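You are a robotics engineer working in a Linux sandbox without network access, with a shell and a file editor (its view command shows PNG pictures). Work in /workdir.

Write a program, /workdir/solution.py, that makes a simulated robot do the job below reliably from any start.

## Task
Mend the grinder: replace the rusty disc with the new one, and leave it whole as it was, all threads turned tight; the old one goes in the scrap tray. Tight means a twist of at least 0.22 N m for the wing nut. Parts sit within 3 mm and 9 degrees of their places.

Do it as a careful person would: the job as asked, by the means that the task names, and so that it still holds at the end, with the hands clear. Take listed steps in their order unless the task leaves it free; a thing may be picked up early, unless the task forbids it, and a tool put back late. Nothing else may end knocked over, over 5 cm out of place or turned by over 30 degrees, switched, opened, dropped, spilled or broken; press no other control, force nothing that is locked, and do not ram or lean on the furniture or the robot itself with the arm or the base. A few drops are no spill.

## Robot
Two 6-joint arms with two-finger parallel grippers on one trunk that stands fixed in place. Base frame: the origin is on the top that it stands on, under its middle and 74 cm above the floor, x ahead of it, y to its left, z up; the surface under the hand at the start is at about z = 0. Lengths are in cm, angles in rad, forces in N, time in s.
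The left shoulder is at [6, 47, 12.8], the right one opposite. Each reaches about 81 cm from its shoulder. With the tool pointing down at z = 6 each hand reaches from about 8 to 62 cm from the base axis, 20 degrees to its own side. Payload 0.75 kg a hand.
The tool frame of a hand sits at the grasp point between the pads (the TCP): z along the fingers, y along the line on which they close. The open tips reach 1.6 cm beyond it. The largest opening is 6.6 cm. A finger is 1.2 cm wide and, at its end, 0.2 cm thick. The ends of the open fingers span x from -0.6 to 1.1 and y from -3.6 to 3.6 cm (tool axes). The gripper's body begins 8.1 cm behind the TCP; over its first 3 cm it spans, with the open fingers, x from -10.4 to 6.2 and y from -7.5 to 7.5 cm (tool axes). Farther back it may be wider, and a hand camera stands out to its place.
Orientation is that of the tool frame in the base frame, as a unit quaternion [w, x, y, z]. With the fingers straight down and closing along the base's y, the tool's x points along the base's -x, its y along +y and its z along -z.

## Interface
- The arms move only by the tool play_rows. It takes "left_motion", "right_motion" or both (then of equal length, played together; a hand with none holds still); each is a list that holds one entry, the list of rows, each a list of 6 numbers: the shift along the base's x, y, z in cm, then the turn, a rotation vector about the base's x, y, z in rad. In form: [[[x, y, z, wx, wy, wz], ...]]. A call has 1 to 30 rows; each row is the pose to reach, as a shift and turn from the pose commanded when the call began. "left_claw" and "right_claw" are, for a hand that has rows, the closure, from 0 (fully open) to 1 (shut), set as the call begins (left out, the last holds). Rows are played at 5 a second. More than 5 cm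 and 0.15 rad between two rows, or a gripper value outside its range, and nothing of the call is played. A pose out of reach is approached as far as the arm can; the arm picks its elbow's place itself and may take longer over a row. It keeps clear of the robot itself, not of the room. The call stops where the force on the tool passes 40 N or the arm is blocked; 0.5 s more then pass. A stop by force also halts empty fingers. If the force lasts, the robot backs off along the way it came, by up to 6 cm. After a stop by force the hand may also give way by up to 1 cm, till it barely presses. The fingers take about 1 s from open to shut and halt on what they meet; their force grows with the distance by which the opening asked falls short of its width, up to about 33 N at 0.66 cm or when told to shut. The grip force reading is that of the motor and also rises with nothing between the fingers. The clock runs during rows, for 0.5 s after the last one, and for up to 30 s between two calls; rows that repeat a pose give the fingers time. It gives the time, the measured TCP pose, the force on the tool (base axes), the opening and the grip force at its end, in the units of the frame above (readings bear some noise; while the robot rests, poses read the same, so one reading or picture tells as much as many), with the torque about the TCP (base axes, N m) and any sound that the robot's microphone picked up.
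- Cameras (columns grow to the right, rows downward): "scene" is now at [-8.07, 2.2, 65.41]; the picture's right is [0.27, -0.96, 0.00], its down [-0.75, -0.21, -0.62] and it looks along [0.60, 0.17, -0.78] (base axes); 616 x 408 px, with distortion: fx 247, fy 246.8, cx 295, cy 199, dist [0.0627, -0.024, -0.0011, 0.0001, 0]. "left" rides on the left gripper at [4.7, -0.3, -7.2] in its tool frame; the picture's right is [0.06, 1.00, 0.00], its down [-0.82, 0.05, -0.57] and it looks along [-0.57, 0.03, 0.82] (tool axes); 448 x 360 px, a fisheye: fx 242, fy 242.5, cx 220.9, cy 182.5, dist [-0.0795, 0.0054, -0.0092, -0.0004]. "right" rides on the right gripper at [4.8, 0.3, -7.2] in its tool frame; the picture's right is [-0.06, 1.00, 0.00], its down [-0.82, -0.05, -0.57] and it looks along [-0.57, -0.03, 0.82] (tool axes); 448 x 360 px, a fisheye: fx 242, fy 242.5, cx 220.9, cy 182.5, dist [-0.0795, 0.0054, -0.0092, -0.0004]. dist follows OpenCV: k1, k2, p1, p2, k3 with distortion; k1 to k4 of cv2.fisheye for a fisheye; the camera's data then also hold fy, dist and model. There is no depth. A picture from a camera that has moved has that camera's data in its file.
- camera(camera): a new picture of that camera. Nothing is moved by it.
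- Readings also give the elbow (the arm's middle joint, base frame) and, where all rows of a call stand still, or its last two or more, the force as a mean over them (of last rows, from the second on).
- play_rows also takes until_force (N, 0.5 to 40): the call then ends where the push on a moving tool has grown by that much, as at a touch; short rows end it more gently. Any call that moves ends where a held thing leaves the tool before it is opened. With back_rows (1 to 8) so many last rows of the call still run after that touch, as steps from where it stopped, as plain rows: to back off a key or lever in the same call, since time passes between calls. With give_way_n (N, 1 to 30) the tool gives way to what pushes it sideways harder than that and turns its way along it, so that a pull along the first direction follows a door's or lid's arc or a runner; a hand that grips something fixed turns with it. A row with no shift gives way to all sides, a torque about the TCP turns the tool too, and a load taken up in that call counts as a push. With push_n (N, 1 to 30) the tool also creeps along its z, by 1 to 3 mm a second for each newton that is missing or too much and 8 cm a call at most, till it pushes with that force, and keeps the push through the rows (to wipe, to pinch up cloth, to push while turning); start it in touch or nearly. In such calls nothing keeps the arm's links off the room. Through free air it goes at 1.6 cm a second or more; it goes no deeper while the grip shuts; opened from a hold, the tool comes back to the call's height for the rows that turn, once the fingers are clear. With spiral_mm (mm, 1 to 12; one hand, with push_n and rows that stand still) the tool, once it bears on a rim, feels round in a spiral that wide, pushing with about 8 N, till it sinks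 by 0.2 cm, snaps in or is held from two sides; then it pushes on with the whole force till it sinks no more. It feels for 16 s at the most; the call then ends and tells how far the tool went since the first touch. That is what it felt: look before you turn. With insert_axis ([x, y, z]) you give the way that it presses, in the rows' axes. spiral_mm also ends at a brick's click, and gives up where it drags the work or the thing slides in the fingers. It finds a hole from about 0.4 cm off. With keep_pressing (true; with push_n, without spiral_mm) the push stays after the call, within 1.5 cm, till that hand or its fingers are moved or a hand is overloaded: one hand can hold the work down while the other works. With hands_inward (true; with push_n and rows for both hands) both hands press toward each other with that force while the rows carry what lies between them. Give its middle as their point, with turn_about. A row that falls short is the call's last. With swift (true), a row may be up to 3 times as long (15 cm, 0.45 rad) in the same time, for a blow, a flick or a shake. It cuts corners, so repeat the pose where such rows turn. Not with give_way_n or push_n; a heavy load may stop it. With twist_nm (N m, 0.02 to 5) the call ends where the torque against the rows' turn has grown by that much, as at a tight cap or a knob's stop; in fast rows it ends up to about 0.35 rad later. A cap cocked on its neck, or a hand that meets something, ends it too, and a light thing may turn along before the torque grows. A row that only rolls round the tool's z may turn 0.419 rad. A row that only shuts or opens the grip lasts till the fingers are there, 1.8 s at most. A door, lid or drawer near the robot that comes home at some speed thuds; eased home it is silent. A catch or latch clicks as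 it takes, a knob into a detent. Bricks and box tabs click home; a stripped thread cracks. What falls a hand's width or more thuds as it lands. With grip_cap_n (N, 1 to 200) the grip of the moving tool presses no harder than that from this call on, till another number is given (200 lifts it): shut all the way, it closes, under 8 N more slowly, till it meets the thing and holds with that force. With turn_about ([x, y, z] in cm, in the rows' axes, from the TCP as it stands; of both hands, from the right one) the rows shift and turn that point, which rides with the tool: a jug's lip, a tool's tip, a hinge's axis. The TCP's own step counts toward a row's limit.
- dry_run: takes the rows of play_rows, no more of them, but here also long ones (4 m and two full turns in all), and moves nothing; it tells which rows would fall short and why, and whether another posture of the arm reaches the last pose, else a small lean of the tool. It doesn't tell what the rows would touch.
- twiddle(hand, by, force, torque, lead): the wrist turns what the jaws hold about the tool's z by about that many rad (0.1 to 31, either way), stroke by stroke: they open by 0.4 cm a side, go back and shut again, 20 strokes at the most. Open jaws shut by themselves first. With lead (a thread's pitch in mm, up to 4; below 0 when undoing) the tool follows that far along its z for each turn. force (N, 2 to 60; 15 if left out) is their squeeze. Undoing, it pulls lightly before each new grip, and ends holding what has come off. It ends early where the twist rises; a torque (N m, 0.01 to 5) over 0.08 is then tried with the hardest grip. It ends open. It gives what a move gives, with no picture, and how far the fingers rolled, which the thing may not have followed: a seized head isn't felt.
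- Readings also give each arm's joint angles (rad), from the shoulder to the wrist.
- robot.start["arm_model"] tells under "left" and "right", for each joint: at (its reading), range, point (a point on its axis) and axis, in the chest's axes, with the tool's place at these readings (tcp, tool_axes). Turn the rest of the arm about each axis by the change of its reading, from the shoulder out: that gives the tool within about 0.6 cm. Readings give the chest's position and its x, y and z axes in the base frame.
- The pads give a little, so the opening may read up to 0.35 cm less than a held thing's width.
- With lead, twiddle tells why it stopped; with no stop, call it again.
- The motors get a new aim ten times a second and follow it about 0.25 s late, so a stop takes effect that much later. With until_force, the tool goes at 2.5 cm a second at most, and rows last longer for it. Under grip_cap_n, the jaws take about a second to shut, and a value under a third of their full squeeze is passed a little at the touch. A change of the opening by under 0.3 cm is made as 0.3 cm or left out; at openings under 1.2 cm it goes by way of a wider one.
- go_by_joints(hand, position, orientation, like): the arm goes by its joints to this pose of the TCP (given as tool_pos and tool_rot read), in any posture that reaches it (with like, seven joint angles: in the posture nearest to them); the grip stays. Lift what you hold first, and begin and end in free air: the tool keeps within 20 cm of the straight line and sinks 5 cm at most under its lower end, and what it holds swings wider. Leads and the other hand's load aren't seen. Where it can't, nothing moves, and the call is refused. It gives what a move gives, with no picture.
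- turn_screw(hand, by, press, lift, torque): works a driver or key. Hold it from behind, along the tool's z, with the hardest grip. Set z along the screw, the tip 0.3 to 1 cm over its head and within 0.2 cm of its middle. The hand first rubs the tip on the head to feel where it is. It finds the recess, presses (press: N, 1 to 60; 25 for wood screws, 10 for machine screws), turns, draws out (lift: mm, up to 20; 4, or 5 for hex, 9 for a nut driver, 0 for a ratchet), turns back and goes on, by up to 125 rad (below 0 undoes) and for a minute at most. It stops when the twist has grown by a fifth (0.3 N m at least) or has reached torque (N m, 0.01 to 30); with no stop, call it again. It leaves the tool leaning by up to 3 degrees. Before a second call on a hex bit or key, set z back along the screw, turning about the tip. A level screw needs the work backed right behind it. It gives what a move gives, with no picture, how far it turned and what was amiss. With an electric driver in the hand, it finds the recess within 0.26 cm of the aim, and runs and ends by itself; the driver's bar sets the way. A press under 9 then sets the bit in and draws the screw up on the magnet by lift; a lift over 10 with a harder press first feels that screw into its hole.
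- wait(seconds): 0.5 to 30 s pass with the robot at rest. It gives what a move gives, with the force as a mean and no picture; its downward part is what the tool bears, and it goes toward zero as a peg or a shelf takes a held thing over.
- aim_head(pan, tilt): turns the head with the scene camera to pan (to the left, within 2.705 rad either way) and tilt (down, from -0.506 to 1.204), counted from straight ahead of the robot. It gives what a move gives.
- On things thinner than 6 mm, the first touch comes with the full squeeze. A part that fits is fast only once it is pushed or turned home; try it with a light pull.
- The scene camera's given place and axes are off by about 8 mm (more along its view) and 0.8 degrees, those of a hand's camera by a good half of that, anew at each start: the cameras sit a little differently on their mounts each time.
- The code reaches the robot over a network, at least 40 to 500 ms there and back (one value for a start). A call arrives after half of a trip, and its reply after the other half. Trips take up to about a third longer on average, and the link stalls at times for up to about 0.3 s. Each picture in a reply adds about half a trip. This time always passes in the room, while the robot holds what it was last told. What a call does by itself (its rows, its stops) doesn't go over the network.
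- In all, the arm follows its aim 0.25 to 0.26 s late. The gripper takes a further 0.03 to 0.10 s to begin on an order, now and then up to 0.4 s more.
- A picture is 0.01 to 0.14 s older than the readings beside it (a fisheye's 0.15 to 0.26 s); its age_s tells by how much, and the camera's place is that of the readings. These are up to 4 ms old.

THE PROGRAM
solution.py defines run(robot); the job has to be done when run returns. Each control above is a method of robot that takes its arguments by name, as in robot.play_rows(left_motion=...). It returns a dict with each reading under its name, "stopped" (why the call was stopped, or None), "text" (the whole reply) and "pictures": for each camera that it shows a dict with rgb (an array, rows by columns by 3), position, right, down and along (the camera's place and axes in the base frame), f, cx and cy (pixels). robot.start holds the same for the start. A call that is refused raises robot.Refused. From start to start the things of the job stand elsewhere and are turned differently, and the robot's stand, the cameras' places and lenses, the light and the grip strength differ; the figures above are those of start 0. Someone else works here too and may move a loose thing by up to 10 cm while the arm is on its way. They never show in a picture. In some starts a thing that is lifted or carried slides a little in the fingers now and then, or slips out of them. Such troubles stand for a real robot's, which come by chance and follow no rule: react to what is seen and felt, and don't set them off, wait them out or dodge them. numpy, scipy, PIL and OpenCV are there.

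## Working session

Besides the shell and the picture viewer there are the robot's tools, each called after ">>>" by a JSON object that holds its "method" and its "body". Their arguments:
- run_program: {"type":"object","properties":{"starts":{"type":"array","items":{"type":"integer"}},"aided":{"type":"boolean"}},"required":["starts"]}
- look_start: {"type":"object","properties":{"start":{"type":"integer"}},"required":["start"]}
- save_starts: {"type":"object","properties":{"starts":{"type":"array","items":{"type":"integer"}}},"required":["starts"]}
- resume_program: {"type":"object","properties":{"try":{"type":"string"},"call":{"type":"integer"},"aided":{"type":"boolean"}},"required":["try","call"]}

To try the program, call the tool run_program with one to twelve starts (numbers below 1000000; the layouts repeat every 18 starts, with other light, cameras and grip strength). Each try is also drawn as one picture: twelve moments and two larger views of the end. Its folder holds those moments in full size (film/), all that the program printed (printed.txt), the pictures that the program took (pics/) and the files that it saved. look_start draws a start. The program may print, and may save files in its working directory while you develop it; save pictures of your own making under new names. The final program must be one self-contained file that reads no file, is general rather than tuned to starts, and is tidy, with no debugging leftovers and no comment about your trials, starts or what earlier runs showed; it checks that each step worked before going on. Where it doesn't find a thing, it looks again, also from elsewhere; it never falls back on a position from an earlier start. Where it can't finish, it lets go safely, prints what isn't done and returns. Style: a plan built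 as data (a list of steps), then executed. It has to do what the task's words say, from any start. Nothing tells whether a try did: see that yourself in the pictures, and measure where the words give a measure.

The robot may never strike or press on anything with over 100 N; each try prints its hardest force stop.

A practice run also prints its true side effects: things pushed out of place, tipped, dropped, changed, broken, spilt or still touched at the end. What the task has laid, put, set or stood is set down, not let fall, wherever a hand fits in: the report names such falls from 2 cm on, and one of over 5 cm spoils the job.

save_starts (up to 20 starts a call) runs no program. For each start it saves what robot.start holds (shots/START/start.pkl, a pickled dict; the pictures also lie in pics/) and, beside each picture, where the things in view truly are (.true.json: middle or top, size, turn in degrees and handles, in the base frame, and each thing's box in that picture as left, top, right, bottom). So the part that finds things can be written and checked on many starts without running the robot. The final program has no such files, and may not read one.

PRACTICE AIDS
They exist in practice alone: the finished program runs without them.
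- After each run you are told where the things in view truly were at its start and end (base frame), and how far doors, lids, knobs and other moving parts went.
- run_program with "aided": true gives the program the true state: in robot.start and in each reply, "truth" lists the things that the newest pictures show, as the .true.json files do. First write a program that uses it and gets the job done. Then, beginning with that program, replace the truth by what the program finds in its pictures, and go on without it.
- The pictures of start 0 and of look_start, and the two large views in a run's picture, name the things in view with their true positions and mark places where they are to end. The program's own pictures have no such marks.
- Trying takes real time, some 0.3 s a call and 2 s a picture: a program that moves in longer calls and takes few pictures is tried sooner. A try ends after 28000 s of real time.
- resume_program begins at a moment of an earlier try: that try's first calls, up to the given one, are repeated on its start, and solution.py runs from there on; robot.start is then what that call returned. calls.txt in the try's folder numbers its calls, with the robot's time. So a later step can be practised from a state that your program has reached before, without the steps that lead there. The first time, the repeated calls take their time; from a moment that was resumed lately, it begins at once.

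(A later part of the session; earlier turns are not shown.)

```bash
cd /workdir && wc -l src/*.py && cat src/d_arm.py
```

```text
   96 src/a_geometry.py
   38 src/b2_parts.py
  109 src/b_shapes.py
   52 src/c2_table.py
  176 src/c_vision.py
  300 src/d_arm.py
  109 src/dev.py
  502 src/e_job.py
   24 src/x1.py
   47 src/x2.py
   12 src/x3.py
   84 src/x4.py
   13 src/x_base.py
 1562 total


# ---------------------------------------------------------------- the arms and their calibration

FULL_OPENING = 6.6


class Trouble(Exception):
    """A step did not work."""


class Belief:
    """Kalman filter over what the readings leave out, over the grinder's pose and over that of one loose thing.

    Each arm has six joint offsets, the sag of two joints, its camera's place on the mount and a
    small local error that is forgotten as the arm moves on."""

    ARM = [0.012] * 3 + [0.045] * 3 + [1e-4] * 2 + [0.45, 0.45, 0.9] + [0.008] * 3 + [0.06] * 3 + [0.002] * 3
    SLOTS = {"grinder": slice(40, 46), "thing": slice(46, 52)}

    def __init__(self):
        self.P = spread(*self.ARM, *self.ARM, *[1] * 12)
        self.x = np.zeros(len(self.P))
        self.anchors = {slot: pose() for slot in self.SLOTS}

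    def expect(self, slot, T, cov):
        """Starts afresh on the pose of the grinder or of the thing."""
        own = self.SLOTS[slot]
        self.x[own], self.P[own], self.P[:, own] = 0, 0, 0
        self.P[own, own], self.anchors[slot] = cov, T

    def place(self, slot, x=None):
        return moved(self.anchors[slot], (self.x if x is None else x)[self.SLOTS[slot]])

    def predict(self, model):
        """A pose that depends on the state, its derivative and its covariance."""
        T = model(self.x)
        J = np.stack([step_between(T, model(self.x + e)) * 1e6 for e in np.eye(len(self.x)) * 1e-6], 1)
        return T, J, J @ self.P @ J.T

    def update(self, model, fit):
        """Takes in a measured pose unless it contradicts what is known."""
        noise = 2 * fit.cov
        start = self.x.copy()
        for _ in range(2):
            T, J, cov = self.predict(model)
            surprise = step_between(T, fit.T) + J @ (self.x - start)
            weight = np.linalg.inv(cov + noise)
            if surprise @ weight @ surprise > 60:
                self.x = start
                return False
            gain = self.P @ J.T @ weight
            self.x = start + gain @ surprise
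        self.P -= gain @ (cov + noise) @ gain.T
        return True

    def unsettle(self, shift):
        """The grinder stands loose: it may have been nudged by about so many cm."""
        own = self.SLOTS["grinder"]
        self.P[own, own] += spread(shift, shift, 0, 0, 0, shift / 8)

    def forget(self, first, share):
        local = slice(first + 14, first + 20)
        self.x[local] *= share
        self.P[local] *= share
        self.P[:, local] *= share
        self.P[local, local] += (1 - share * share) * spread(*self.ARM[14:])


class Arm:
    """One arm. Poses are true ones: the readings corrected by the belief."""

    JOINTS = [0, 1, 3, 4, 5, 6]
    PLAY = np.array([0.002, 0.011, 0.008, 0.003, 0.003, 0.003])     # rad that friction holds each joint back

    def __init__(self, link, belief, side):
        self.link, self.belief, self.side = link, belief, side
        self.sign = 1 if side == "left" else -1
        self.first = 0 if side == "left" else len(Belief.ARM)
        model, chest = link.last["arm_model"][side], np.array(link.last["chest position"])
        self.zero, self.limits, axes, points = (np.array(model[k], float)[self.JOINTS]
                                                for k in ("at", "range", "axis", "point"))
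        self.axes, self.points = unit(axes), points + chest
        self.rest = pose(model["tcp"] + chest, orthonormal(model["tool_axes"]))
        self.mount = inv(self.read_pose()) @ View(link.last["pictures"][side]).T
        self.told = self.solve(pose(self.read_pose()[:3, 3] + [0, 0, 0.7], DOWN[:3, :3]), self.joints(), true=False)
        self.droop, self.play_width = self.told - self.posed(), self.PLAY.copy()
        self.seen_at = self.joints()

    def reading(self, name):
        return self.link.last[f"{self.side}_{name}"]

    def joints(self):
        return np.array(self.reading("joint angles"))[self.JOINTS]

    def read_pose(self):
        w, x, y, z = self.reading("tool_rot")
        return pose(self.reading("tool_pos"), Rotation.from_quat([x, y, z, w]).as_matrix())

    def force(self):
        return np.array(self.link.last.get(f"{self.side}_mean force", self.reading("contact_force")))

    def chain(self, q):
        """The tool's pose and Jacobian at these joint angles."""
        T, axes, points = pose(), [], []
        for axis, point, R in zip(self.axes, self.points, rot(self.axes * (q - self.zero)[:, None])):
            axes.append(T[:3, :3] @ axis)
            points.append(apply(T, point))
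            T = T @ pose(point - R @ point, R)
        T = T @ self.rest
        return T, np.vstack([np.cross(axes, T[:3, 3] - points).T, np.transpose(axes)])

    def correction(self, q, x):
        """Takes the pose read at joint angles q to the true one."""
        x = x[self.first:]
        read, J = self.chain(q)
        true = self.chain(q + x[:6] - np.r_[0, x[6:8] * J[2, 1:3], 0, 0, 0])[0]
        return shifted(true, x[14:20]) @ inv(read)

    def tool(self):
        return self.correction(self.joints(), self.belief.x) @ self.read_pose()

    def camera_mount(self, x=None):
        return moved(self.mount, (self.belief.x if x is None else x)[self.first + 8:self.first + 14])

    def solve(self, T, q, true=True):
        """Joint angles near q for a true (or a read) pose."""
        q = q.copy()
        for _ in range(40):
            now, J = self.chain(q)
            miss = gap(self.correction(q, self.belief.x) @ now if true else now, T)
            if norm(miss * [1, 1, 1, 30, 30, 30]) < 0.003:
                return q
            change = np.linalg.solve(J.T @ J + 1e-4 * np.eye(6), J.T @ miss)
            q += change / max(1, np.abs(change).max() / 0.3)
        return None

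    def posture(self, goal):
        """Joint angles for a true pose; None if it is out of reach."""
        q = self.joints()
        q[5] -= step_between(self.tool(), pose(R=goal[:3, :3]))[5] * self.sign
        q = self.solve(goal, q)
        if q is None:
            return None
        q[5] = wrap(q[5])
        return q if self.allows(q) else None

    def allows(self, q):
        return q is not None and np.all((q > self.limits[:, 0] + 0.03) & (q < self.limits[:, 1] - 0.03))

    def spare_shoulder(self, q, shoulder):
        """The same place with the sticky shoulder left where it is, at the cost of a slight lean."""
        J, q = self.chain(q)[1][:3], q.copy()
        q[2:5] -= np.linalg.solve(J[:, 2:5], J[:, 1]) * (shoulder - q[1])
        q[1] = shoulder
        return q

    def posed(self):
        """The joint angles that give the pose read."""
        return self.solve(self.read_pose(), self.joints(), true=False)

    def play(self, path, claw=None, **options):
        """Commands one set of joint angles after the other, and keeps track of the command."""
        if claw is not None:
            options[f"{self.side}_claw"] = float(np.clip(claw, 0, 1))
        origin, before = self.chain(self.told)[0], self.posed()
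        options[f"{self.side}_motion"] = [[gap(origin, self.chain(q)[0]).tolist() for q in path]]
        reply = self.link.call("play_rows", **options)
        if "now the measured one" in reply["text"] or "out of reach" in reply["text"]:
            self.told = self.posed()
        elif reply["stopped"]:
            way = path[-1] - self.told
            self.told = self.told + way * np.clip((self.posed() - before) @ way / (way @ way + 1e-9), 0, 1)
        else:
            self.told = path[-1].copy()
        return reply

    def glide(self, goal, speed=2.5, free=True, **options):
        """One straight move, with the command led ahead by the joints' friction.

        A goal beyond what the tool touches makes it press; in free air the miss refines the lead."""
        end = self.posture(goal)
        if end is None:
            raise Trouble(f"the {self.side} hand cannot reach {np.round(goal[:3, 3], 1)}")
        start, read = self.posed(), self.read_pose()
        if abs(end[1] - start[1]) < 0.005:
            end = self.spare_shoulder(end, start[1])
        shift = self.chain(end)[0][:3, 3] - read[:3, 3]
        count = math.ceil(max(norm(shift) / speed, norm((end - start)[[0, 3, 4, 5]]) / 0.1, 1))
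        last, path = start, []
        for t in np.arange(1, count + 1) / count:
            between = start + (end - start) * t
            q = self.solve(pose(read[:3, 3] + shift * t, self.chain(between)[0][:3, :3]), between, true=False)
            q = q if self.allows(q) else between
            way, last = np.sign(q - last) * (np.abs(q - last) * count > 0.0012), q
            path.append(q + self.droop + way * self.play_width)
        path = [(self.told + path[0]) / 2] * (norm(path[0] - self.told) > 0.06) + path
        path += [path[-1]] * 2 + [end + self.droop] * 2
        for first in range(-(-len(path) % 30), len(path), 30):
            reply = self.play(path[max(first, 0):first + 30], **options)
            if reply["stopped"]:
                return reply
        if free:
            miss = np.clip(end - self.posed(), -0.02, 0.02)
            if np.abs(end - start).max() > 0.06:
                self.droop += miss
            else:
                self.droop += 0.4 * miss
                self.play_width = np.clip(self.play_width + 0.3 * way * miss, 0.6 * self.PLAY, 1.6 * self.PLAY)
        return reply

    def move(self, goal, within=None, speed=2.5):
        """Goes to a true pose through free air, and corrects until it lies within so many cm."""
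        for _ in range(1 if within is None else 9):
            if self.glide(goal, speed)["stopped"]:
                raise Trouble(f"the {self.side} arm was stopped: {self.link.last['stopped']}")
            if within is None or self.off(goal) < within:
                break

    def off(self, goal):
        return norm(gap(self.tool(), goal) * [1, 1, 0.8, 6, 6, 6])

    def bear(self, depth, rows=3):
        """Sets the command so far below (or above) the place where the arm bears on nothing."""
        q = self.posed()
        aim = q + self.droop + np.linalg.solve(self.chain(q)[1], [0, 0, -depth, 0, 0, 0])
        return self.play([*np.linspace(self.told, aim, rows + 1)[1:], aim, aim])

    def comes_free(self):
        """Whether what the jaws hold follows a light upward pull."""
        start = self.tool()[2, 3]
        self.bear(-0.5)
        if self.tool()[2, 3] - start > 0.15:
            return True
        self.bear(0)
        return False

    def wound(self):
        """The wrist's commanded roll, anticlockwise from above."""
        return self.sign * self.told[5]

    def roll(self, angle, step=0.3, **options):
        """Turns the wrist alone, anticlockwise from above."""
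        count = math.ceil(abs(angle) / step)
        return self.play(np.linspace(self.told, self.told + np.r_[np.zeros(5), self.sign * angle], count + 1)[1:], **options)

    def grip(self, opening, cap=200, rows=1):
        """Opens the jaws to so many cm, or shuts them with a capped force; gives the opening."""
        self.play([self.told] * rows, claw=1 - opening / FULL_OPENING, grip_cap_n=cap)
        return self.reading("opening")

    def look(self):
        """A new picture from the hand's camera, whose place as a function of the state is view.place."""
        view = View(self.link.call("camera", camera=self.side)["pictures"][self.side])
        q, read = self.joints(), view.T @ inv(self.mount)
        self.belief.forget(self.first, math.exp(-norm((q - self.seen_at) * [4, 4, 4, 2, 2, 0.5]) - 0.03))
        self.seen_at = q
        view.place = lambda x: self.correction(q, x) @ read @ self.camera_mount(x)
        view.T = view.place(self.belief.x)
        view.finger_marks, covers = fingers(max(self.reading("opening"), 0))
        view.hiding = [(covers, inv(self.camera_mount()))]
        return view

    def check_mount(self, view):
        """Finds the camera's place on the hand from the empty fingers in its picture."""
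        def model(x):
            return inv(self.camera_mount(x))
        guess, _, cov = self.belief.predict(model)
        covers, view.hiding = view.hiding[0][0], []
        fit = search(view, view.finger_marks, guess, 2 * cov + spread(*[0.05] * 3, *[0.004] * 3))
        fit.cov = fit.cov + spread(*[0.02] * 3, *[0.002] * 3)
        done = fit.score > 0.45 and self.belief.update(model, fit)
        view.T, view.hiding = view.place(self.belief.x), [(covers, model(self.belief.x))]
        return done

    def sight(self, view, slot, shape, spacing):
        """Finds the grinder or the thing in the picture, which tells on its place and on the camera's."""
        def model(x):
            return inv(view.place(x)) @ self.belief.place(slot, x)
        guess, _, cov = self.belief.predict(model)
        fit = search(view, shape, guess, 3 * cov, spacing)
        done = fit.is_good() and self.belief.update(model, fit)
        view.T = view.place(self.belief.x)
        return done


class Link:
    """The robot, with its newest readings."""

    def __init__(self, robot):
        self.robot, self.last = robot, robot.start

    def call(self, name, **arguments):
        try:
            reply = getattr(self.robot, name)(**arguments)
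        except self.robot.Refused as refusal:
            raise Trouble(f"{name} was refused: {refusal}") from refusal
        if "time_s" in reply:
            self.last = reply
        return reply
```

```bash
cd /workdir && cat src/e_job.py
```

```text
# ---------------------------------------------------------------- the things of the job

CRUISE = 23         # height of the TCP at which hand and load clear the grinder
HOVER = 6           # height over a grasp from which the hand looks at it
PITCH, THREAD = 0.1, 0.6
TIGHT = 0.33        # N m, well over the 0.22 that are asked for
WRIST = 2.85        # how far the wrist is wound either way
HAND = np.array([(x, y, z) for x in np.linspace(-10.4, 6.2, 9) for y in np.linspace(-7.5, 7.5, 9) for z in (-8.1, -11, -14)]
                + [(x * (0.6 + 1.8 * t), y * (2.6 + 3 * t), TIP - 7 * t)
                   for x in (1, -1) for y in (1, -1) for t in np.linspace(0, 1, 5)])


class Thing:
    """Something to be found. A turn by period leaves it the same; patch is its colour, height and area."""

    def __init__(self, name, shape, period, patch, spacing, tilt=0.02):
        self.name, self.shape, self.period, self.patch, self.spacing = name, shape, period, patch, spacing
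        self.lie = spread(0.6, 0.6, 0.4, tilt, tilt, 0.15)
        self.place = None


class Part(Thing):
    """A part of the grinder, which meets its shaft or stud at the height entry over its seat.

    The jaws close on its width, their tips so high over its foot and its axis so far ahead in the tool."""

    def __init__(self, name, side, looks, seat, entry, width, tips, ahead, seated=True):
        super().__init__(name, *looks)
        self.side, self.seat, self.entry, self.width, self.seated = side, seat, entry, width, seated
        self.grasp = inv(spin(PI / 2) @ pose((ahead, 0, tips + TIP)) @ DOWN)
        self.threaded = self.shape is NUT
        self.opening = 5.0 if self.threaded else width + 1.8
        self.rise = 0.0
        self.arm = self.seen = None

    def hold(self):
        """Its pose in the tool that holds it."""
        return self.arm.camera_mount() @ self.seen


def all_parts():
    nut = NUT, PI, (STEEL, 1, 1.5), 0.005
    return [Part("new disc", "right", (DISC, PI / 2, (STEEL, 1.3, 55), 0.008, 0.12), up(12.2), 2.9, 2.7, 1.05, 0.3, False),
            Part("rusty disc", "left", (DISC, PI / 2, (RUST, 0.7, 55), 0.008, 0.12), up(12.2), 2.9, 2.7, 1.05, 0.3),
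            Part("brass collar", "right", (COLLAR, 0, (BRASS, 1, 4.5), 0.006), up(14.2), 0.9, 2.6, 0.35, 0.3),
            Part("red yoke", "left", (YOKE, PI, (RED, 1, 30), 0.008), up(15.3), 1.9, 2.15, 0.3, 0.3),
            Part("left nut", "left", nut, pose((0, STUD_Y, 16.3)), 0.9, 1.25, 0.35, 0.05),
            Part("right nut", "right", nut, pose((0, -STUD_Y, 16.3)), 0.9, 1.25, 0.35, 0.05)]


def hand(p, yaw):
    return pose(p) @ spin(yaw) @ DOWN


def tool_for(place, hold, yaw, period=0):
    """The tool's pose that has a part at a place, turned about it by whole periods to head nearest to yaw."""
    turn = wrap(yaw - heading(place @ inv(hold)))
    return place @ spin(round(turn / period) * period if period else turn) @ inv(hold)


def levelled(T, z=None):
    return pose((T[0, 3], T[1, 3], T[2, 3] if z is None else z)) @ spin(heading(T))


def apart(A, B):
    return norm(A[:2, 3] - B[:2, 3])


class Job:
    """The steps of the plan. Each starts from whatever state it finds, so it can be tried again."""

    def __init__(self, robot):
        self.link, self.belief = Link(robot), Belief()
        self.arms = {side: Arm(self.link, self.belief, side) for side in ("left", "right")}
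        self.parts = {part.name: part for part in all_parts()}
        self.tray = Thing("scrap tray", TRAY, PI / 2, (GREEN, 1.2, 225), 0.01)
        self.out = set(self.arms)

    def grinder(self):
        return self.belief.place("grinder")

    def grinder_shape(self, without=None):
        return Shape.joined([(FRAME, pose())] + [(part.shape, up(part.rise) @ part.seat)
                                                 for part in self.parts.values() if part.seated and part is not without])

    def obstacles(self):
        return Shape.joined([(self.grinder_shape(), self.grinder()), (ROBOT, pose())])

    def seat(self, part, height=0.0):
        return self.grinder() @ up(part.rise + height) @ part.seat

    def side_on(self, arm):
        """The heading at which the hand's camera looks along the yoke from the arm's own side."""
        return heading(self.grinder()) - arm.sign * PI / 2

    # ------------------------------------------------------------ getting about

    def travel(self, arm, goal, within=None):
        """Goes straight where that is clear, else up, across and down."""
        now = arm.tool()
        if apart(now, goal) > 1.5:
            obstacles, top = self.obstacles(), max(now[2, 3], goal[2, 3], HOVER + 1)
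            start, end = (up(top - T[2, 3]) @ T for T in (now, goal))
            if top < CRUISE and any(obstacles.clearance(apply(shifted(start, t * gap(start, end)), HAND)) < 3
                                    for t in np.linspace(0.15, 0.85, 8)):
                top = CRUISE
            top = min(top, CRUISE)
            if now[2, 3] < top - 1:
                arm.move(up(top - now[2, 3]) @ now)
            if goal[2, 3] < top - 1:
                arm.move(up(top - goal[2, 3]) @ goal)
        arm.move(goal, within)

    def park(self, side):
        if side in self.out:
            self.travel(self.arms[side], hand((22, 28 * self.arms[side].sign, 26), 0))
            self.out.discard(side)

    def use(self, side):
        """The arm of that side, with the other one out of its way."""
        self.park("left" if side == "right" else "right")
        self.out.add(side)
        return self.arms[side]

    def withdraw(self):
        for side in self.arms:
            self.park(side)

    # ------------------------------------------------------------ looking

    def scene(self):
        return View(self.link.call("camera", camera="scene")["pictures"]["scene"])

    def grinder_in(self, view, guesses, cov):
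        shape = self.grinder_shape()
        fits = [search(view, shape, inv(view.T) @ T, cov, 0.008) for T in guesses]
        return max(fits, key=Fit.merit, default=Fit(pose(), cov))

    def find_grinder(self):
        """Finds it by its red yoke with the scene camera, which looks about if need be."""
        for pan, tilt in ((0, 1.0), (0.5, 0.9), (-0.5, 0.9), (0, 0.7)):
            self.link.call("aim_head", pan=pan, tilt=tilt)
            view = self.scene()
            guesses = [T @ spin(turn) for T in patches(view, RED, 16, 30) for turn in (0, PI)]
            fit = self.grinder_in(view, guesses, spread(1, 1, 0.8, 0.015, 0.015, 0.06))
            if fit.is_good():
                self.belief.expect("grinder", levelled(view.T @ fit.T, 0), spread(1.3, 1.3, 0.1, 0.002, 0.002, 0.03))
                return
        raise Trouble("the grinder is nowhere to be seen")

    def calibrate(self, side):
        """Learns how the arm and its camera truly stand from three views of the grinder."""
        arm, good = self.use(side), 0
        arm.grip(FULL_OPENING)
        for x, y, z, yaw in ((-3.8, 3, 25, 0), (-0.8, 7, 24, -1.4), (-1.8, 6, 22.5, 0.6)):
            arm.move(self.grinder() @ hand((x, y * arm.sign, z), yaw * arm.sign))
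            view = arm.look()
            good += arm.check_mount(view) & arm.sight(view, "grinder", self.grinder_shape(), 0.012)
        if good < 2:
            raise Trouble(f"the {side} hand's camera does not make out the grinder")

    def check_grinder(self, arm, view, without=None):
        if not arm.sight(view, "grinder", self.grinder_shape(without), 0.012):
            self.belief.unsettle(1.0)
            if not arm.sight(view, "grinder", self.grinder_shape(without), 0.012):
                raise Trouble("the grinder is not where it was")

    def overview(self):
        """A picture of the table from the scene camera, put right by the grinder in it."""
        view = self.scene()
        fit = self.grinder_in(view, [self.grinder()], spread(1.2, 1.2, 1, 0.012, 0.012, 0.015))
        if fit.is_good():
            view.T = pose(self.grinder()[:3, 3] - (view.T @ fit.T)[:3, 3]) @ view.T
        view.hiding.append((self.obstacles(), inv(view.T)))
        return view

    def check_hold(self, part):
        """A picture from the hand that holds the part, which tells how it now lies in the jaws."""
        view = part.arm.look()
        fit = search(view, part.shape, part.seen, spread(0.12, 0.12, 0.12, 0.03, 0.03, 0.08), part.spacing)
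        if not fit.is_good():
            fit = search(view, part.shape, part.seen, spread(0.4, 0.4, 0.4, 0.15, 0.15, 0.25), part.spacing, 8000)
        if not fit.is_good():
            raise Trouble(f"the {part.name} is not to be seen in the hand")
        part.seen = fit.T
        view.hiding.append((part.shape, fit.T))
        return view

    def look(self, arm):
        held = [part for part in self.parts.values() if part.arm is arm]
        return self.check_hold(held[0]) if held else arm.look()

    def best_fit(self, view, thing, place, cov):
        """The thing's pose in a picture near a place, however it is turned there."""
        turns = np.arange(0, thing.period or 0.1, 0.3)
        return max((search(view, thing.shape, inv(view.T) @ place @ spin(turn), cov, thing.spacing, 1500, 2)
                    for turn in turns), key=Fit.merit)

    def leads(self, thing):
        """Places where a loose thing may be: where it was, then patches of its colour in ever wider views."""
        last = thing.place

        def nearest(view):
            others = [p.place for p in self.parts.values() if p is not thing and p.place is not None and p.shape is NUT]
            found = [T for T in patches(view, *thing.patch) if all(apart(T, other) > 2 for other in others)]
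            return sorted(found, key=lambda T: apart(T, self.grinder() if last is None else last))[:3]
        if last is not None:
            yield last
        yield from nearest(self.overview())
        for x, y in ((20, 22), (36, 22), (20, -22), (36, -22), (42, 0)):
            arm = self.use("left" if y > 0 else "right")
            self.travel(arm, hand((x, y, CRUISE), 0))
            view = self.look(arm)
            view.hiding.append((self.obstacles(), inv(view.T)))
            yield from nearest(view)

    def find(self, thing, arm=None):
        """Brings a hand over a loose thing and makes that the belief's thing; gives the arm."""
        for place in self.leads(thing):
            seeker = arm or self.arms["left" if place[1, 3] > self.grinder()[1, 3] else "right"]
            goal = self.clear_pose(seeker, [hand(place[:3, 3] + [0, 0, 2 + HOVER + extra], yaw)
                                            for extra in (0, 5, 13) for yaw in (0, 1, -1)])
            if goal is None:
                continue
            self.travel(self.use(seeker.side), goal)
            view = self.look(seeker)
            for guess in [place] + [T for T in patches(view, *thing.patch) if apart(T, place) < 12][:3]:
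                fit = self.best_fit(view, thing, guess, thing.lie)
                if fit.is_good():
                    self.belief.expect("thing", levelled(view.T @ fit.T, guess[2, 3]), thing.lie)
                    if seeker.sight(view, "thing", thing.shape, thing.spacing):
                        thing.place = self.belief.place("thing")
                        return seeker
        raise Trouble(f"the {thing.name} is nowhere to be seen")

    def clear_pose(self, arm, poses, margin=0.5):
        """The first of the tool poses that the arm reaches with the hand clear of grinder and robot."""
        obstacles = self.obstacles()
        return next((T for T in poses if obstacles.clearance(apply(T, HAND)) > margin and arm.posture(T) is not None), None)

    # ------------------------------------------------------------ taking

    def fetch(self, part):
        """Has the part in a hand, from its seat or from wherever it lies; gives the arm."""
        if part.arm is None:
            if not part.seated:
                self.pick_up(part)
            elif part.threaded:
                self.unscrew(part)
            else:
                arm = self.reach_for(part, self.side_on(self.arms[part.side]))
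                self.take(arm, part, self.seat(part), part.entry + 0.8)
        return part.arm

    def reach_for(self, part, yaw):
        """Brings the open jaws round a part on the grinder."""
        arm = self.use(part.side)

        def goal(height):
            return tool_for(self.seat(part, height), part.grasp, yaw, part.period)
        arm.grip(part.opening)
        self.belief.unsettle(0.15)
        self.travel(arm, goal(3))
        view = arm.look()
        self.check_grinder(arm, view)
        if part.threaded:
            fit = self.best_fit(view, part, self.seat(part), spread(0.05, 0.05, 0.15, 0.01, 0.01, 0.15))
            if not fit.is_good():
                raise Trouble(f"the {part.name} is not on its stud")
            part.seat = part.seat @ spin(heading(inv(self.seat(part)) @ view.T @ fit.T))
        arm.move(goal(1.2), 0.15, 1)
        self.check_grinder(arm, arm.look())
        arm.move(goal(0), 0.12, 0.5)
        return arm

    def pinch(self, arm, part):
        if abs(arm.grip(0, 30) - part.width) > 0.45:
            raise Trouble(f"the jaws did not close on the {part.name}")

    def take(self, arm, part, place, height):
        """Shuts the jaws on a part at a place and lifts it straight up."""
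        self.pinch(arm, part)
        hold = inv(arm.tool()) @ place
        hold[1, 3] = 0
        part.arm, part.seen, part.seated, part.rise = arm, inv(arm.camera_mount()) @ hold, False, 0.0
        if arm.glide(up(height) @ arm.tool(), 0.4, free=False, until_force=18)["stopped"]:
            raise Trouble(f"the {part.name} did not come up")
        part.place = None

    def pick_up(self, part):
        arm = self.find(part)
        turns = np.arange(-PI, PI, part.period or PI / 4)
        grasps = sorted((tool_for(part.place, part.grasp, yaw, part.period) for yaw in turns), key=lambda T: abs(heading(T)))
        grasp = self.clear_pose(arm, grasps)
        grasp = self.clear_pose(arm, grasps, -2) if grasp is None else grasp
        if grasp is None:
            raise Trouble(f"the hand cannot get at the {part.name}")

        def goal(height):
            return tool_for(self.belief.place("thing") @ up(height), part.grasp, heading(grasp), part.period)
        arm.grip(part.opening)
        self.travel(arm, goal(3))
        for height, within in ((1.2, 0.15), (0, 0.1)):
            if not arm.sight(arm.look(), "thing", part.shape, part.spacing):
                raise Trouble(f"the {part.name} is no longer where it was")
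            arm.move(goal(height), within, 0.6)
        self.take(arm, part, self.belief.place("thing"), 3)

    def regrip(self, arm, part, back):
        """Opens the jaws round a nut, winds the wrist half a turn back, and follows the nut along its thread."""
        arm.grip(part.opening)
        arm.roll(back, 0.4)
        goal = tool_for(self.seat(part), part.grasp, heading(arm.tool()))
        if arm.off(goal) > 0.25:
            arm.move(goal, 0.15, 0.5)

    def unscrew(self, part):
        arm = self.reach_for(part, heading(self.grinder()) - PI / 2)
        while arm.wound() + PI > WRIST:
            arm.roll(-PI, 0.4)
        for _ in range(24):
            self.pinch(arm, part)
            if arm.roll(PI, twist_nm=0.45)["stopped"]:
                raise Trouble(f"the {part.name} does not turn")
            part.rise = min(part.rise + PITCH / 2, THREAD)
            if part.rise > THREAD - 0.01 and arm.comes_free():
                return self.take(arm, part, arm.tool() @ part.grasp @ spin(-0.35), 2)
            self.regrip(arm, part, -PI)
        raise Trouble(f"the {part.name} does not come off")

    # ------------------------------------------------------------ putting down

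    def free_spot(self, arm, part):
        """The bare spot nearest to the grinder where the hand can set the part down and take it up again."""
        room = room_on_table(self.overview())
        for other in self.parts.values():
            if other.place is not None:
                room = np.minimum(room, np.linalg.norm(GRID - other.place[:2, 3], axis=2) - 2)
        if part.shape is YOKE:
            room = cv2.erode(room, np.ones((round(13 / CELL), 1), np.uint8))
        points, room = GRID[::4, ::4].reshape(-1, 2), room[::4, ::4].ravel()
        away, obstacles = points - self.grinder()[:2, 3], self.obstacles()
        cost = np.linalg.norm(away, axis=1) - 4 * np.minimum(room, 5)
        for k in np.argsort(cost):
            if room[k] > 2.5 and away[k, 1] * arm.sign > 0 and points[k, 0] > 9:
                poses = [hand((*points[k], 2), yaw) for yaw in (0, 0.5, -0.5)]
                if all(obstacles.clearance(apply(T, HAND)) > 1 and arm.posture(T) is not None for T in poses):
                    return pose((*points[k], 0))
        raise Trouble(f"there is no room to lay the {part.name} down")

    def let_go(self, part):
        """Takes the weight off the hand, opens the jaws and draws up; gives a picture from there."""
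        arm, part.place = part.arm, part.arm.tool() @ part.hold()
        arm.bear(0)
        arm.grip(part.opening)
        part.arm = None
        arm.move(up(3.5) @ arm.tool(), speed=1)
        return arm.look()

    def set_down(self, part, spot):
        arm = part.arm
        self.travel(arm, tool_for(up(1.5) @ spot, part.hold(), 0), 0.6)
        self.check_hold(part)
        touched = arm.glide(tool_for(up(-0.9) @ spot, part.hold(), 0), 0.25, free=False, until_force=5)["stopped"]
        if not touched or abs((arm.tool() @ part.hold())[2, 3] - spot[2, 3]) > 0.7:
            raise Trouble(f"the {part.name} did not meet the level it was to rest on")
        view = self.let_go(part)
        fit = search(view, part.shape, inv(view.T) @ part.place, part.lie, part.spacing)
        if not fit.is_good():
            raise Trouble(f"the {part.name} does not lie as it was put")
        part.place = levelled(view.T @ fit.T, part.place[2, 3])

    def lay_aside(self, name):
        part = self.parts[name]
        self.set_down(part, self.free_spot(self.fetch(part), part))

    def scrap(self, name):
        part = self.parts[name]
        self.find(self.tray, self.fetch(part))
        self.set_down(part, levelled(self.tray.place, 0.4))

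    # ------------------------------------------------------------ putting back

    def bring_over(self, part, yaw, period, depth):
        """Lines the part up over its shaft or stud and lowers it; gives its height over the seat."""
        arm = part.arm

        def goal(height):
            return tool_for(self.seat(part, height), part.hold(), yaw, period)
        self.belief.unsettle(0.15)
        self.travel(arm, goal(part.entry + 1.5))
        for height, within in ((0.6, 0.15), (0.25, 0.07)):
            self.check_grinder(arm, self.check_hold(part))
            arm.move(goal(part.entry + height), within, 0.5)
        arm.glide(goal(depth), 0.2, free=False, until_force=6)
        return (inv(self.seat(part)) @ arm.tool() @ part.hold())[2, 3]

    def check_seat(self, arm, part, view):
        self.check_grinder(arm, view, part)
        view.hiding.append((self.grinder_shape(part), inv(view.T) @ self.grinder() @ up(-0.15)))
        seat = inv(view.T) @ self.seat(part)
        fit = search(view, part.shape, seat, spread(0.2, 0.2, 0.4, 0.05, 0.05, 0.08), part.spacing)
        miss = step_between(seat, fit.T)
        return fit.is_good() and norm(miss[:2]) < 0.25 and abs(miss[2]) < 0.3 and norm(miss[3:5]) < 0.08

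    def fit(self, name):
        part = self.parts[name]
        arm = self.fetch(part)
        if self.bring_over(part, self.side_on(arm), part.period, -0.5) > 0.4:
            raise Trouble(f"the {part.name} does not go down on to its seat")
        part.seated = self.check_seat(arm, part, self.let_go(part))
        if not part.seated:
            raise Trouble(f"the {part.name} does not sit right")
        part.place = None

    def start_thread(self, part):
        arm = self.fetch(part)
        wound = arm.sign * arm.posture(tool_for(self.seat(part, 2), part.hold(), 0))[5]
        self.bring_over(part, WRIST - wound, 0, THREAD - 0.4)
        arm.bear(0.25)
        arm.roll(-WRIST - arm.wound(), twist_nm=0.2)
        if arm.comes_free():
            raise Trouble(f"the {part.name} did not take the thread")
        part.arm, part.seated, part.rise = None, True, THREAD - PITCH

    def screw_on(self, name):
        part = self.parts[name]
        if part.seated:
            arm = self.reach_for(part, heading(self.grinder()) + PI / 2)
        else:
            self.start_thread(part)
            arm = self.arms[part.side]
            self.regrip(arm, part, PI)
        for _ in range(24):
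            self.pinch(arm, part)
            idle = arm.reading("ft_torque")[2]
            if arm.roll(-WRIST - arm.wound(), twist_nm=0.15)["stopped"]:
                while arm.reading("ft_torque")[2] - idle < TIGHT and arm.wound() > -WRIST:
                    arm.roll(-0.1)
                if arm.reading("ft_torque")[2] - idle >= TIGHT:
                    break
            part.rise = max(part.rise - PITCH / 2, 0)
            self.regrip(arm, part, PI)
        else:
            raise Trouble(f"the {part.name} does not come tight")
        part.rise = 0.0
        arm.roll(0.15)
        arm.grip(part.opening)
        arm.move(up(3.5) @ arm.tool(), speed=1)
        view = arm.look()
        fit = self.best_fit(view, part, self.seat(part), spread(0.1, 0.1, 0.3, 0.03, 0.03, 0.15))
        part.seat = part.seat @ spin(heading(inv(self.seat(part)) @ view.T @ fit.T))
        if not self.check_seat(arm, part, view):
            raise Trouble(f"the {part.name} is tight but not down on the yoke")

    # ------------------------------------------------------------ after a mishap

    def recover(self):
        """Notes what has left the hand, frees the jaws of what is not to be held, and draws the hand up."""
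        for side in sorted(self.out):
            arm = self.arms[side]
            for part in self.parts.values():
                if part.arm is arm and arm.grip(0, 30) < 0.2:
                    part.arm, part.place = None, levelled(arm.tool(), 0)
            if not any(part.arm is arm for part in self.parts.values()):
                arm.bear(0)
                arm.grip(5)
            if arm.tool()[2, 3] < CRUISE - 1:
                arm.move(up(min(4, CRUISE - arm.tool()[2, 3])) @ arm.tool(), speed=0.6)


PLAN = [("withdraw",), ("find_grinder",), ("calibrate", "left"), ("calibrate", "right"),
        ("lay_aside", "right nut"), ("lay_aside", "left nut"), ("lay_aside", "red yoke"), ("lay_aside", "brass collar"),
        ("scrap", "rusty disc"),
        ("fit", "new disc"), ("fit", "brass collar"), ("fit", "red yoke"),
        ("screw_on", "left nut"), ("screw_on", "right nut"),
        ("withdraw",)]
ATTEMPTS = 5


def carry_out(job, step):
    action, *arguments = step
    for attempt in range(ATTEMPTS):
        try:
            if attempt:
                job.recover()
            getattr(job, action)(*arguments)
            return True
        except Trouble as trouble:
            print(f"{' '.join(step)}: {trouble}")
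    return False


def run(robot):
    job = Job(robot)
    for done, step in enumerate(PLAN):
        if not carry_out(job, step):
            print("Not done:", "; ".join(" ".join(rest) for rest in PLAN[done:]))
            return
    print("The grinder is mended.")
```

```bash
cd /workdir && cat src/dev.py tools/build.sh tools/lg.sh; cat src/a_geometry.py
```

```text
# ================= development only =================
import pickle, time as _time, os
np.set_printoptions(precision=2, suppress=True, linewidth=220)
_LOG = open('log.txt', 'w'); _EV = []; _STATE = {'n': 0, 'pic': 0, 'truth': None}
import builtins
def log(*a): builtins.print(*a, file=_LOG, flush=True)
def f2(v): return '[' + ' '.join('%.2f' % x for x in np.ravel(v)) + ']'
def fpose(T): return f2(T[:3, 3]) + ' lean %.1f hd %.0f' % (np.degrees(lean(T)) if T[2, 2] > 0 else 180 - np.degrees(lean(T)), np.degrees(heading(T)))
def truth(name):
    t = _STATE['truth'] or []
    t = t['things'] if isinstance(t, dict) else t
    return [(x['centre'], x['yaw'], x['tilt']) for x in t if x['name'] == name]
_call = Link.call
def _logged(self, name, **a):
    r = _call(self, name, **a); _STATE['n'] += 1
    if 'truth' in r: _STATE['truth'] = r['truth']
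    if name == 'camera':
        _STATE['pic'] = _STATE['n']; _EV.append(dict(kind='pic', n=_STATE['n'], pic=r['pictures'][a['camera']], cam=a['camera'], truth=r.get('truth'), last={k: v for k, v in self.last.items() if k not in ('pictures', 'text', 'truth', 'arm_model')}))
        log('#%d camera %s' % (_STATE['n'], a['camera']))
    else:
        side = 'left' if 'left_motion' in a or a.get('hand') == 'left' else 'right'
        opts = {k: (round(v, 2) if isinstance(v, float) else v) for k, v in a.items() if 'motion' not in k}
        rows = a.get(side + '_motion', [[[0] * 6]])[0]
        extra = {k: v for k, v in r.items() if not k.startswith(('left_', 'right_', 'chest', 'head', 'stopped', 'stops')) and 'allow' not in k and k not in ('truth', 'text', 'pictures', 'time_s')}
        arm = _STATE.get(side)
        log('#%d t%.0f %s %s n%d %s %s ->' % (_STATE['n'], r.get('time_s', 0), name[:4], side[0], len(rows), f2(rows[-1]), opts or ''), fpose(arm.tool()) if arm else '',
            'F', f2(r.get(side + '_mean force', r[side + '_contact_force'])), 'Tz', r[side + '_ft_torque'][2], 'op', r[side + '_opening'], 'gf', r[side + '_finger_force'], r['stopped'] or '', extra or '')
    return r
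Link.call = _logged
_ainit = Arm.__init__
def _arm_init(self, link, belief, side):
    _ainit(self, link, belief, side); _STATE[side] = self
Arm.__init__ = _arm_init
_search = search
def _name(shape): return next((k for k, v in globals().items() if v is shape), 'fingers' if not shape.solids else 'joined')
def search(view, shape, guess, cov, *a, **k):
    f = _search(view, shape, guess, cov, *a, **k); _note(view, shape, guess, cov, f); return f
def _note(view, shape, guess, cov, f, tag='fit'):
    log('   ' + tag + ' %s score %.2f n %d strain %.1f step %s sd %s' % (_name(shape), f.score, f.count, f.strain, f2(step_between(guess, f.T) * [1, 1, 1, 57, 57, 57]), f2(np.sqrt(np.diag(f.cov)) * [1, 1, 1, 57, 57, 57])), fpose(view.T @ f.T) if shape.solids or shape is TRAY else '')
    _EV.append(dict(kind='fit', n=_STATE['pic'], name=_name(shape), T=f.T, guess=guess, cov=cov, score=f.score, camT=view.T, shape=(shape.solids, shape.marks, shape.covers), hiding=[((s.solids, s.marks, s.covers), T) for s, T in view.hiding]))
_upd = Belief.update
def _update(self, model, fit):
    ok = _upd(self, model, fit)
    if not ok: log('   UPDATE REJECTED')
    return ok
Belief.update = _update
def checkpoint(job, k):
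    robot, job.link.robot = job.link.robot, None
    last = job.link.last; job.link.last = {a: v for a, v in last.items() if a != 'pictures'}
    pickle.dump((k, _dump(job)), open('cp_%03d.pkl' % _STATE['n'], 'wb')); job.link.robot, job.link.last = robot, last
    log('=== checkpoint after step', k, 'call', _STATE['n'])
import io, types
class _P(pickle.Pickler):
    def persistent_id(self, o):
        if isinstance(o, (type, types.FunctionType, Shape)):
            if isinstance(o, Shape):
                n = _name(o)
                return n if n in globals() else None
            if globals().get(o.__name__) is o and o.__module__ == __name__: return o.__name__
class _U(pickle.Unpickler):
    def persistent_load(self, n): return globals()[n]
def _dump(o):
    f = io.BytesIO(); _P(f).dump(o); return f.getvalue()
def restore(robot, path):
    k, data = pickle.load(open(path, 'rb')); job = _U(io.BytesIO(data)).load(); job.link.robot = robot
    _STATE['n'] = int(path[-7:-4])
    for a in job.arms.values(): _STATE[a.side] = a
    return job, k
import builtins
def print(*a): builtins.print(*a); log('!!!', *a)
def _wrap(name):
    f = getattr(Job, name)
    def g(self, *a, **k):
        log('> %s %s' % (name, ' '.join(x.name if isinstance(x, Thing) else x if isinstance(x, str) else '' for x in a)))
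        r = f(self, *a, **k)
        if name in ('bring_over', 'check_seat', 'free_spot', 'let_go', 'take', 'start_thread', 'regrip', 'screw_on'):
            part = next((x for x in a if isinstance(x, Part)), None) or self.parts[a[0]]
            log('< %s' % name, fpose(r) if isinstance(r, np.ndarray) else r if not isinstance(r, View) else '', truth('wing nut' if part.threaded else part.name), truth('masa grinder'))
        return r
    setattr(Job, name, g)
for _n in 'travel reach_for take pick_up find regrip unscrew free_spot let_go set_down bring_over check_seat start_thread screw_on recover'.split(): _wrap(_n)
_bf = Job.best_fit
def _best_fit(self, view, thing, place, cov):
    global search
    keep, search = search, _search
    try: f = _bf(self, view, thing, place, cov)
    finally: search = keep
    _note(view, thing.shape, inv(view.T) @ place, cov, f, 'best'); return f
Job.best_fit = _best_fit
def run(robot):
    _STATE['truth'] = robot.start.get('truth'); t = _time.process_time()
    for k, p in robot.start.get('pictures', {}).items(): _EV.append(dict(kind='pic', n=0, pic=p, cam=k))
    try:
        job, done = restore(robot, RESUME) if RESUME else (Job(robot), -1)
        for k, step in enumerate(PLAN):
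            if k > done:
                log('>>>', *step)
                if not carry_out(job, step):
                    print('FAILED', *step); break
                checkpoint(job, k)
                if k == STOP: break
        else: print('done', job.link.last['time_s'])
    finally:
        log('cpu', _time.process_time() - t)
        if 'left' in _STATE:
            b = _STATE['left'].belief; log('belief', f2(b.x[:20] * np.r_[[57] * 6, 1e4, 1e4, 1, 1, 1, 57, 57, 57, 1, 1, 1, 57, 57, 57]), f2(b.x[20:40] * np.r_[[57] * 6, 1e4, 1e4, 1, 1, 1, 57, 57, 57, 1, 1, 1, 57, 57, 57]), fpose(b.place('grinder')))
        pickle.dump(_EV, open('events.pkl', 'wb'))
#!/bin/bash
# build.sh final | build.sh dev [resume checkpoint] [stop step] [extra file]
cd /workdir; cat src/a_geometry.py src/b_shapes.py src/b2_parts.py src/c_vision.py src/c2_table.py src/d_arm.py src/e_job.py > tools/core.py
cp tools/core.py solution.py
if [ "$1" != final ]; then
  cat src/dev.py >> solution.py
  r=None; [ -n "$2" -a "$2" != - ] && r="'$(ls /workdir/runs/$2)'"
  echo "RESUME = $r; STOP = ${3:-99}" >> solution.py
  [ -n "$4" ] && cat $4 >> solution.py
fi
python3 -c "import ast;ast.parse(open('solution.py').read())"; python3 -m pyflakes tools/core.py 2>/dev/null
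true
#!/bin/bash
# lg.sh run [from] [to]
f=$(ls -d /workdir/runs/$1*/ | head -1)log.txt
sed -n "${2:-1},${3:-\$}p" $f | sed -E "s/'grip_cap_n': /cap/; s/'(right|left)_claw'/claw/; s/play ([lr]) n([0-9]+) \[[^]]*\]/\1 n\2/; s/ \{'stopped in row.*//; s/; the commanded pose.*//; s/ +/ /g" | cut -c1-${W:-220}
import math

import cv2
import numpy as np
from scipy.spatial.transform import Rotation

PI = math.pi


# ---------------------------------------------------------------- rigid motions (cm, rad)

def rot(vector):
    return Rotation.from_rotvec(vector).as_matrix()


def rotvec(R):
    return Rotation.from_matrix(R).as_rotvec()


def pose(p=(0, 0, 0), R=np.eye(3)):
    T = np.eye(4)
    T[:3, :3], T[:3, 3] = R, p
    return T


def spin(angle):
    return pose(R=rot([0, 0, angle]))


def up(height):
    return pose((0, 0, height))


def inv(T):
    return pose(-T[:3, :3].T @ T[:3, 3], T[:3, :3].T)


def apply(T, points):
    return np.asarray(points, float) @ T[:3, :3].T + T[:3, 3]


def unit(v):
    return v / (np.linalg.norm(v, axis=-1, keepdims=True) + 1e-12)


def orthonormal(axes):
    u, _, v = np.linalg.svd(np.array(axes, float).T)
    return u @ v


def moved(T, step):
    """T shifted and turned by a 6-vector along its own axes."""
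    return T @ pose(step[:3], rot(step[3:]))


def step_between(A, B):
    D = inv(A) @ B
    return np.r_[D[:3, 3], rotvec(D[:3, :3])]


def gap(A, B):
    """Shift and turn from A to B along the base's axes."""
    return np.r_[B[:3, 3] - A[:3, 3], rotvec(B[:3, :3] @ A[:3, :3].T)]


def shifted(T, step):
    return pose(T[:3, 3] + step[:3], rot(step[3:]) @ T[:3, :3])


def carry(T):
    """Takes a small step along a frame's axes to the same step along its parent's axes."""
    R, (x, y, z) = T[:3, :3], T[:3, 3]
    return np.block([[R, np.array([[0, -z, y], [z, 0, -x], [-y, x, 0]]) @ R], [np.zeros((3, 3)), R]])


def spread(*sigmas):
    return np.diag(np.square(sigmas))


def heading(T):
    return math.atan2(-T[0, 1], T[1, 1])


def lean(T):
    return math.acos(np.clip(T[2, 2], -1, 1))


def wrap(angle, period=2 * PI):
    return (angle + period / 2) % period - period / 2


def norm(v):
    return float(np.linalg.norm(v))


DOWN = pose(R=np.diag([-1.0, 1.0, -1.0]))
```

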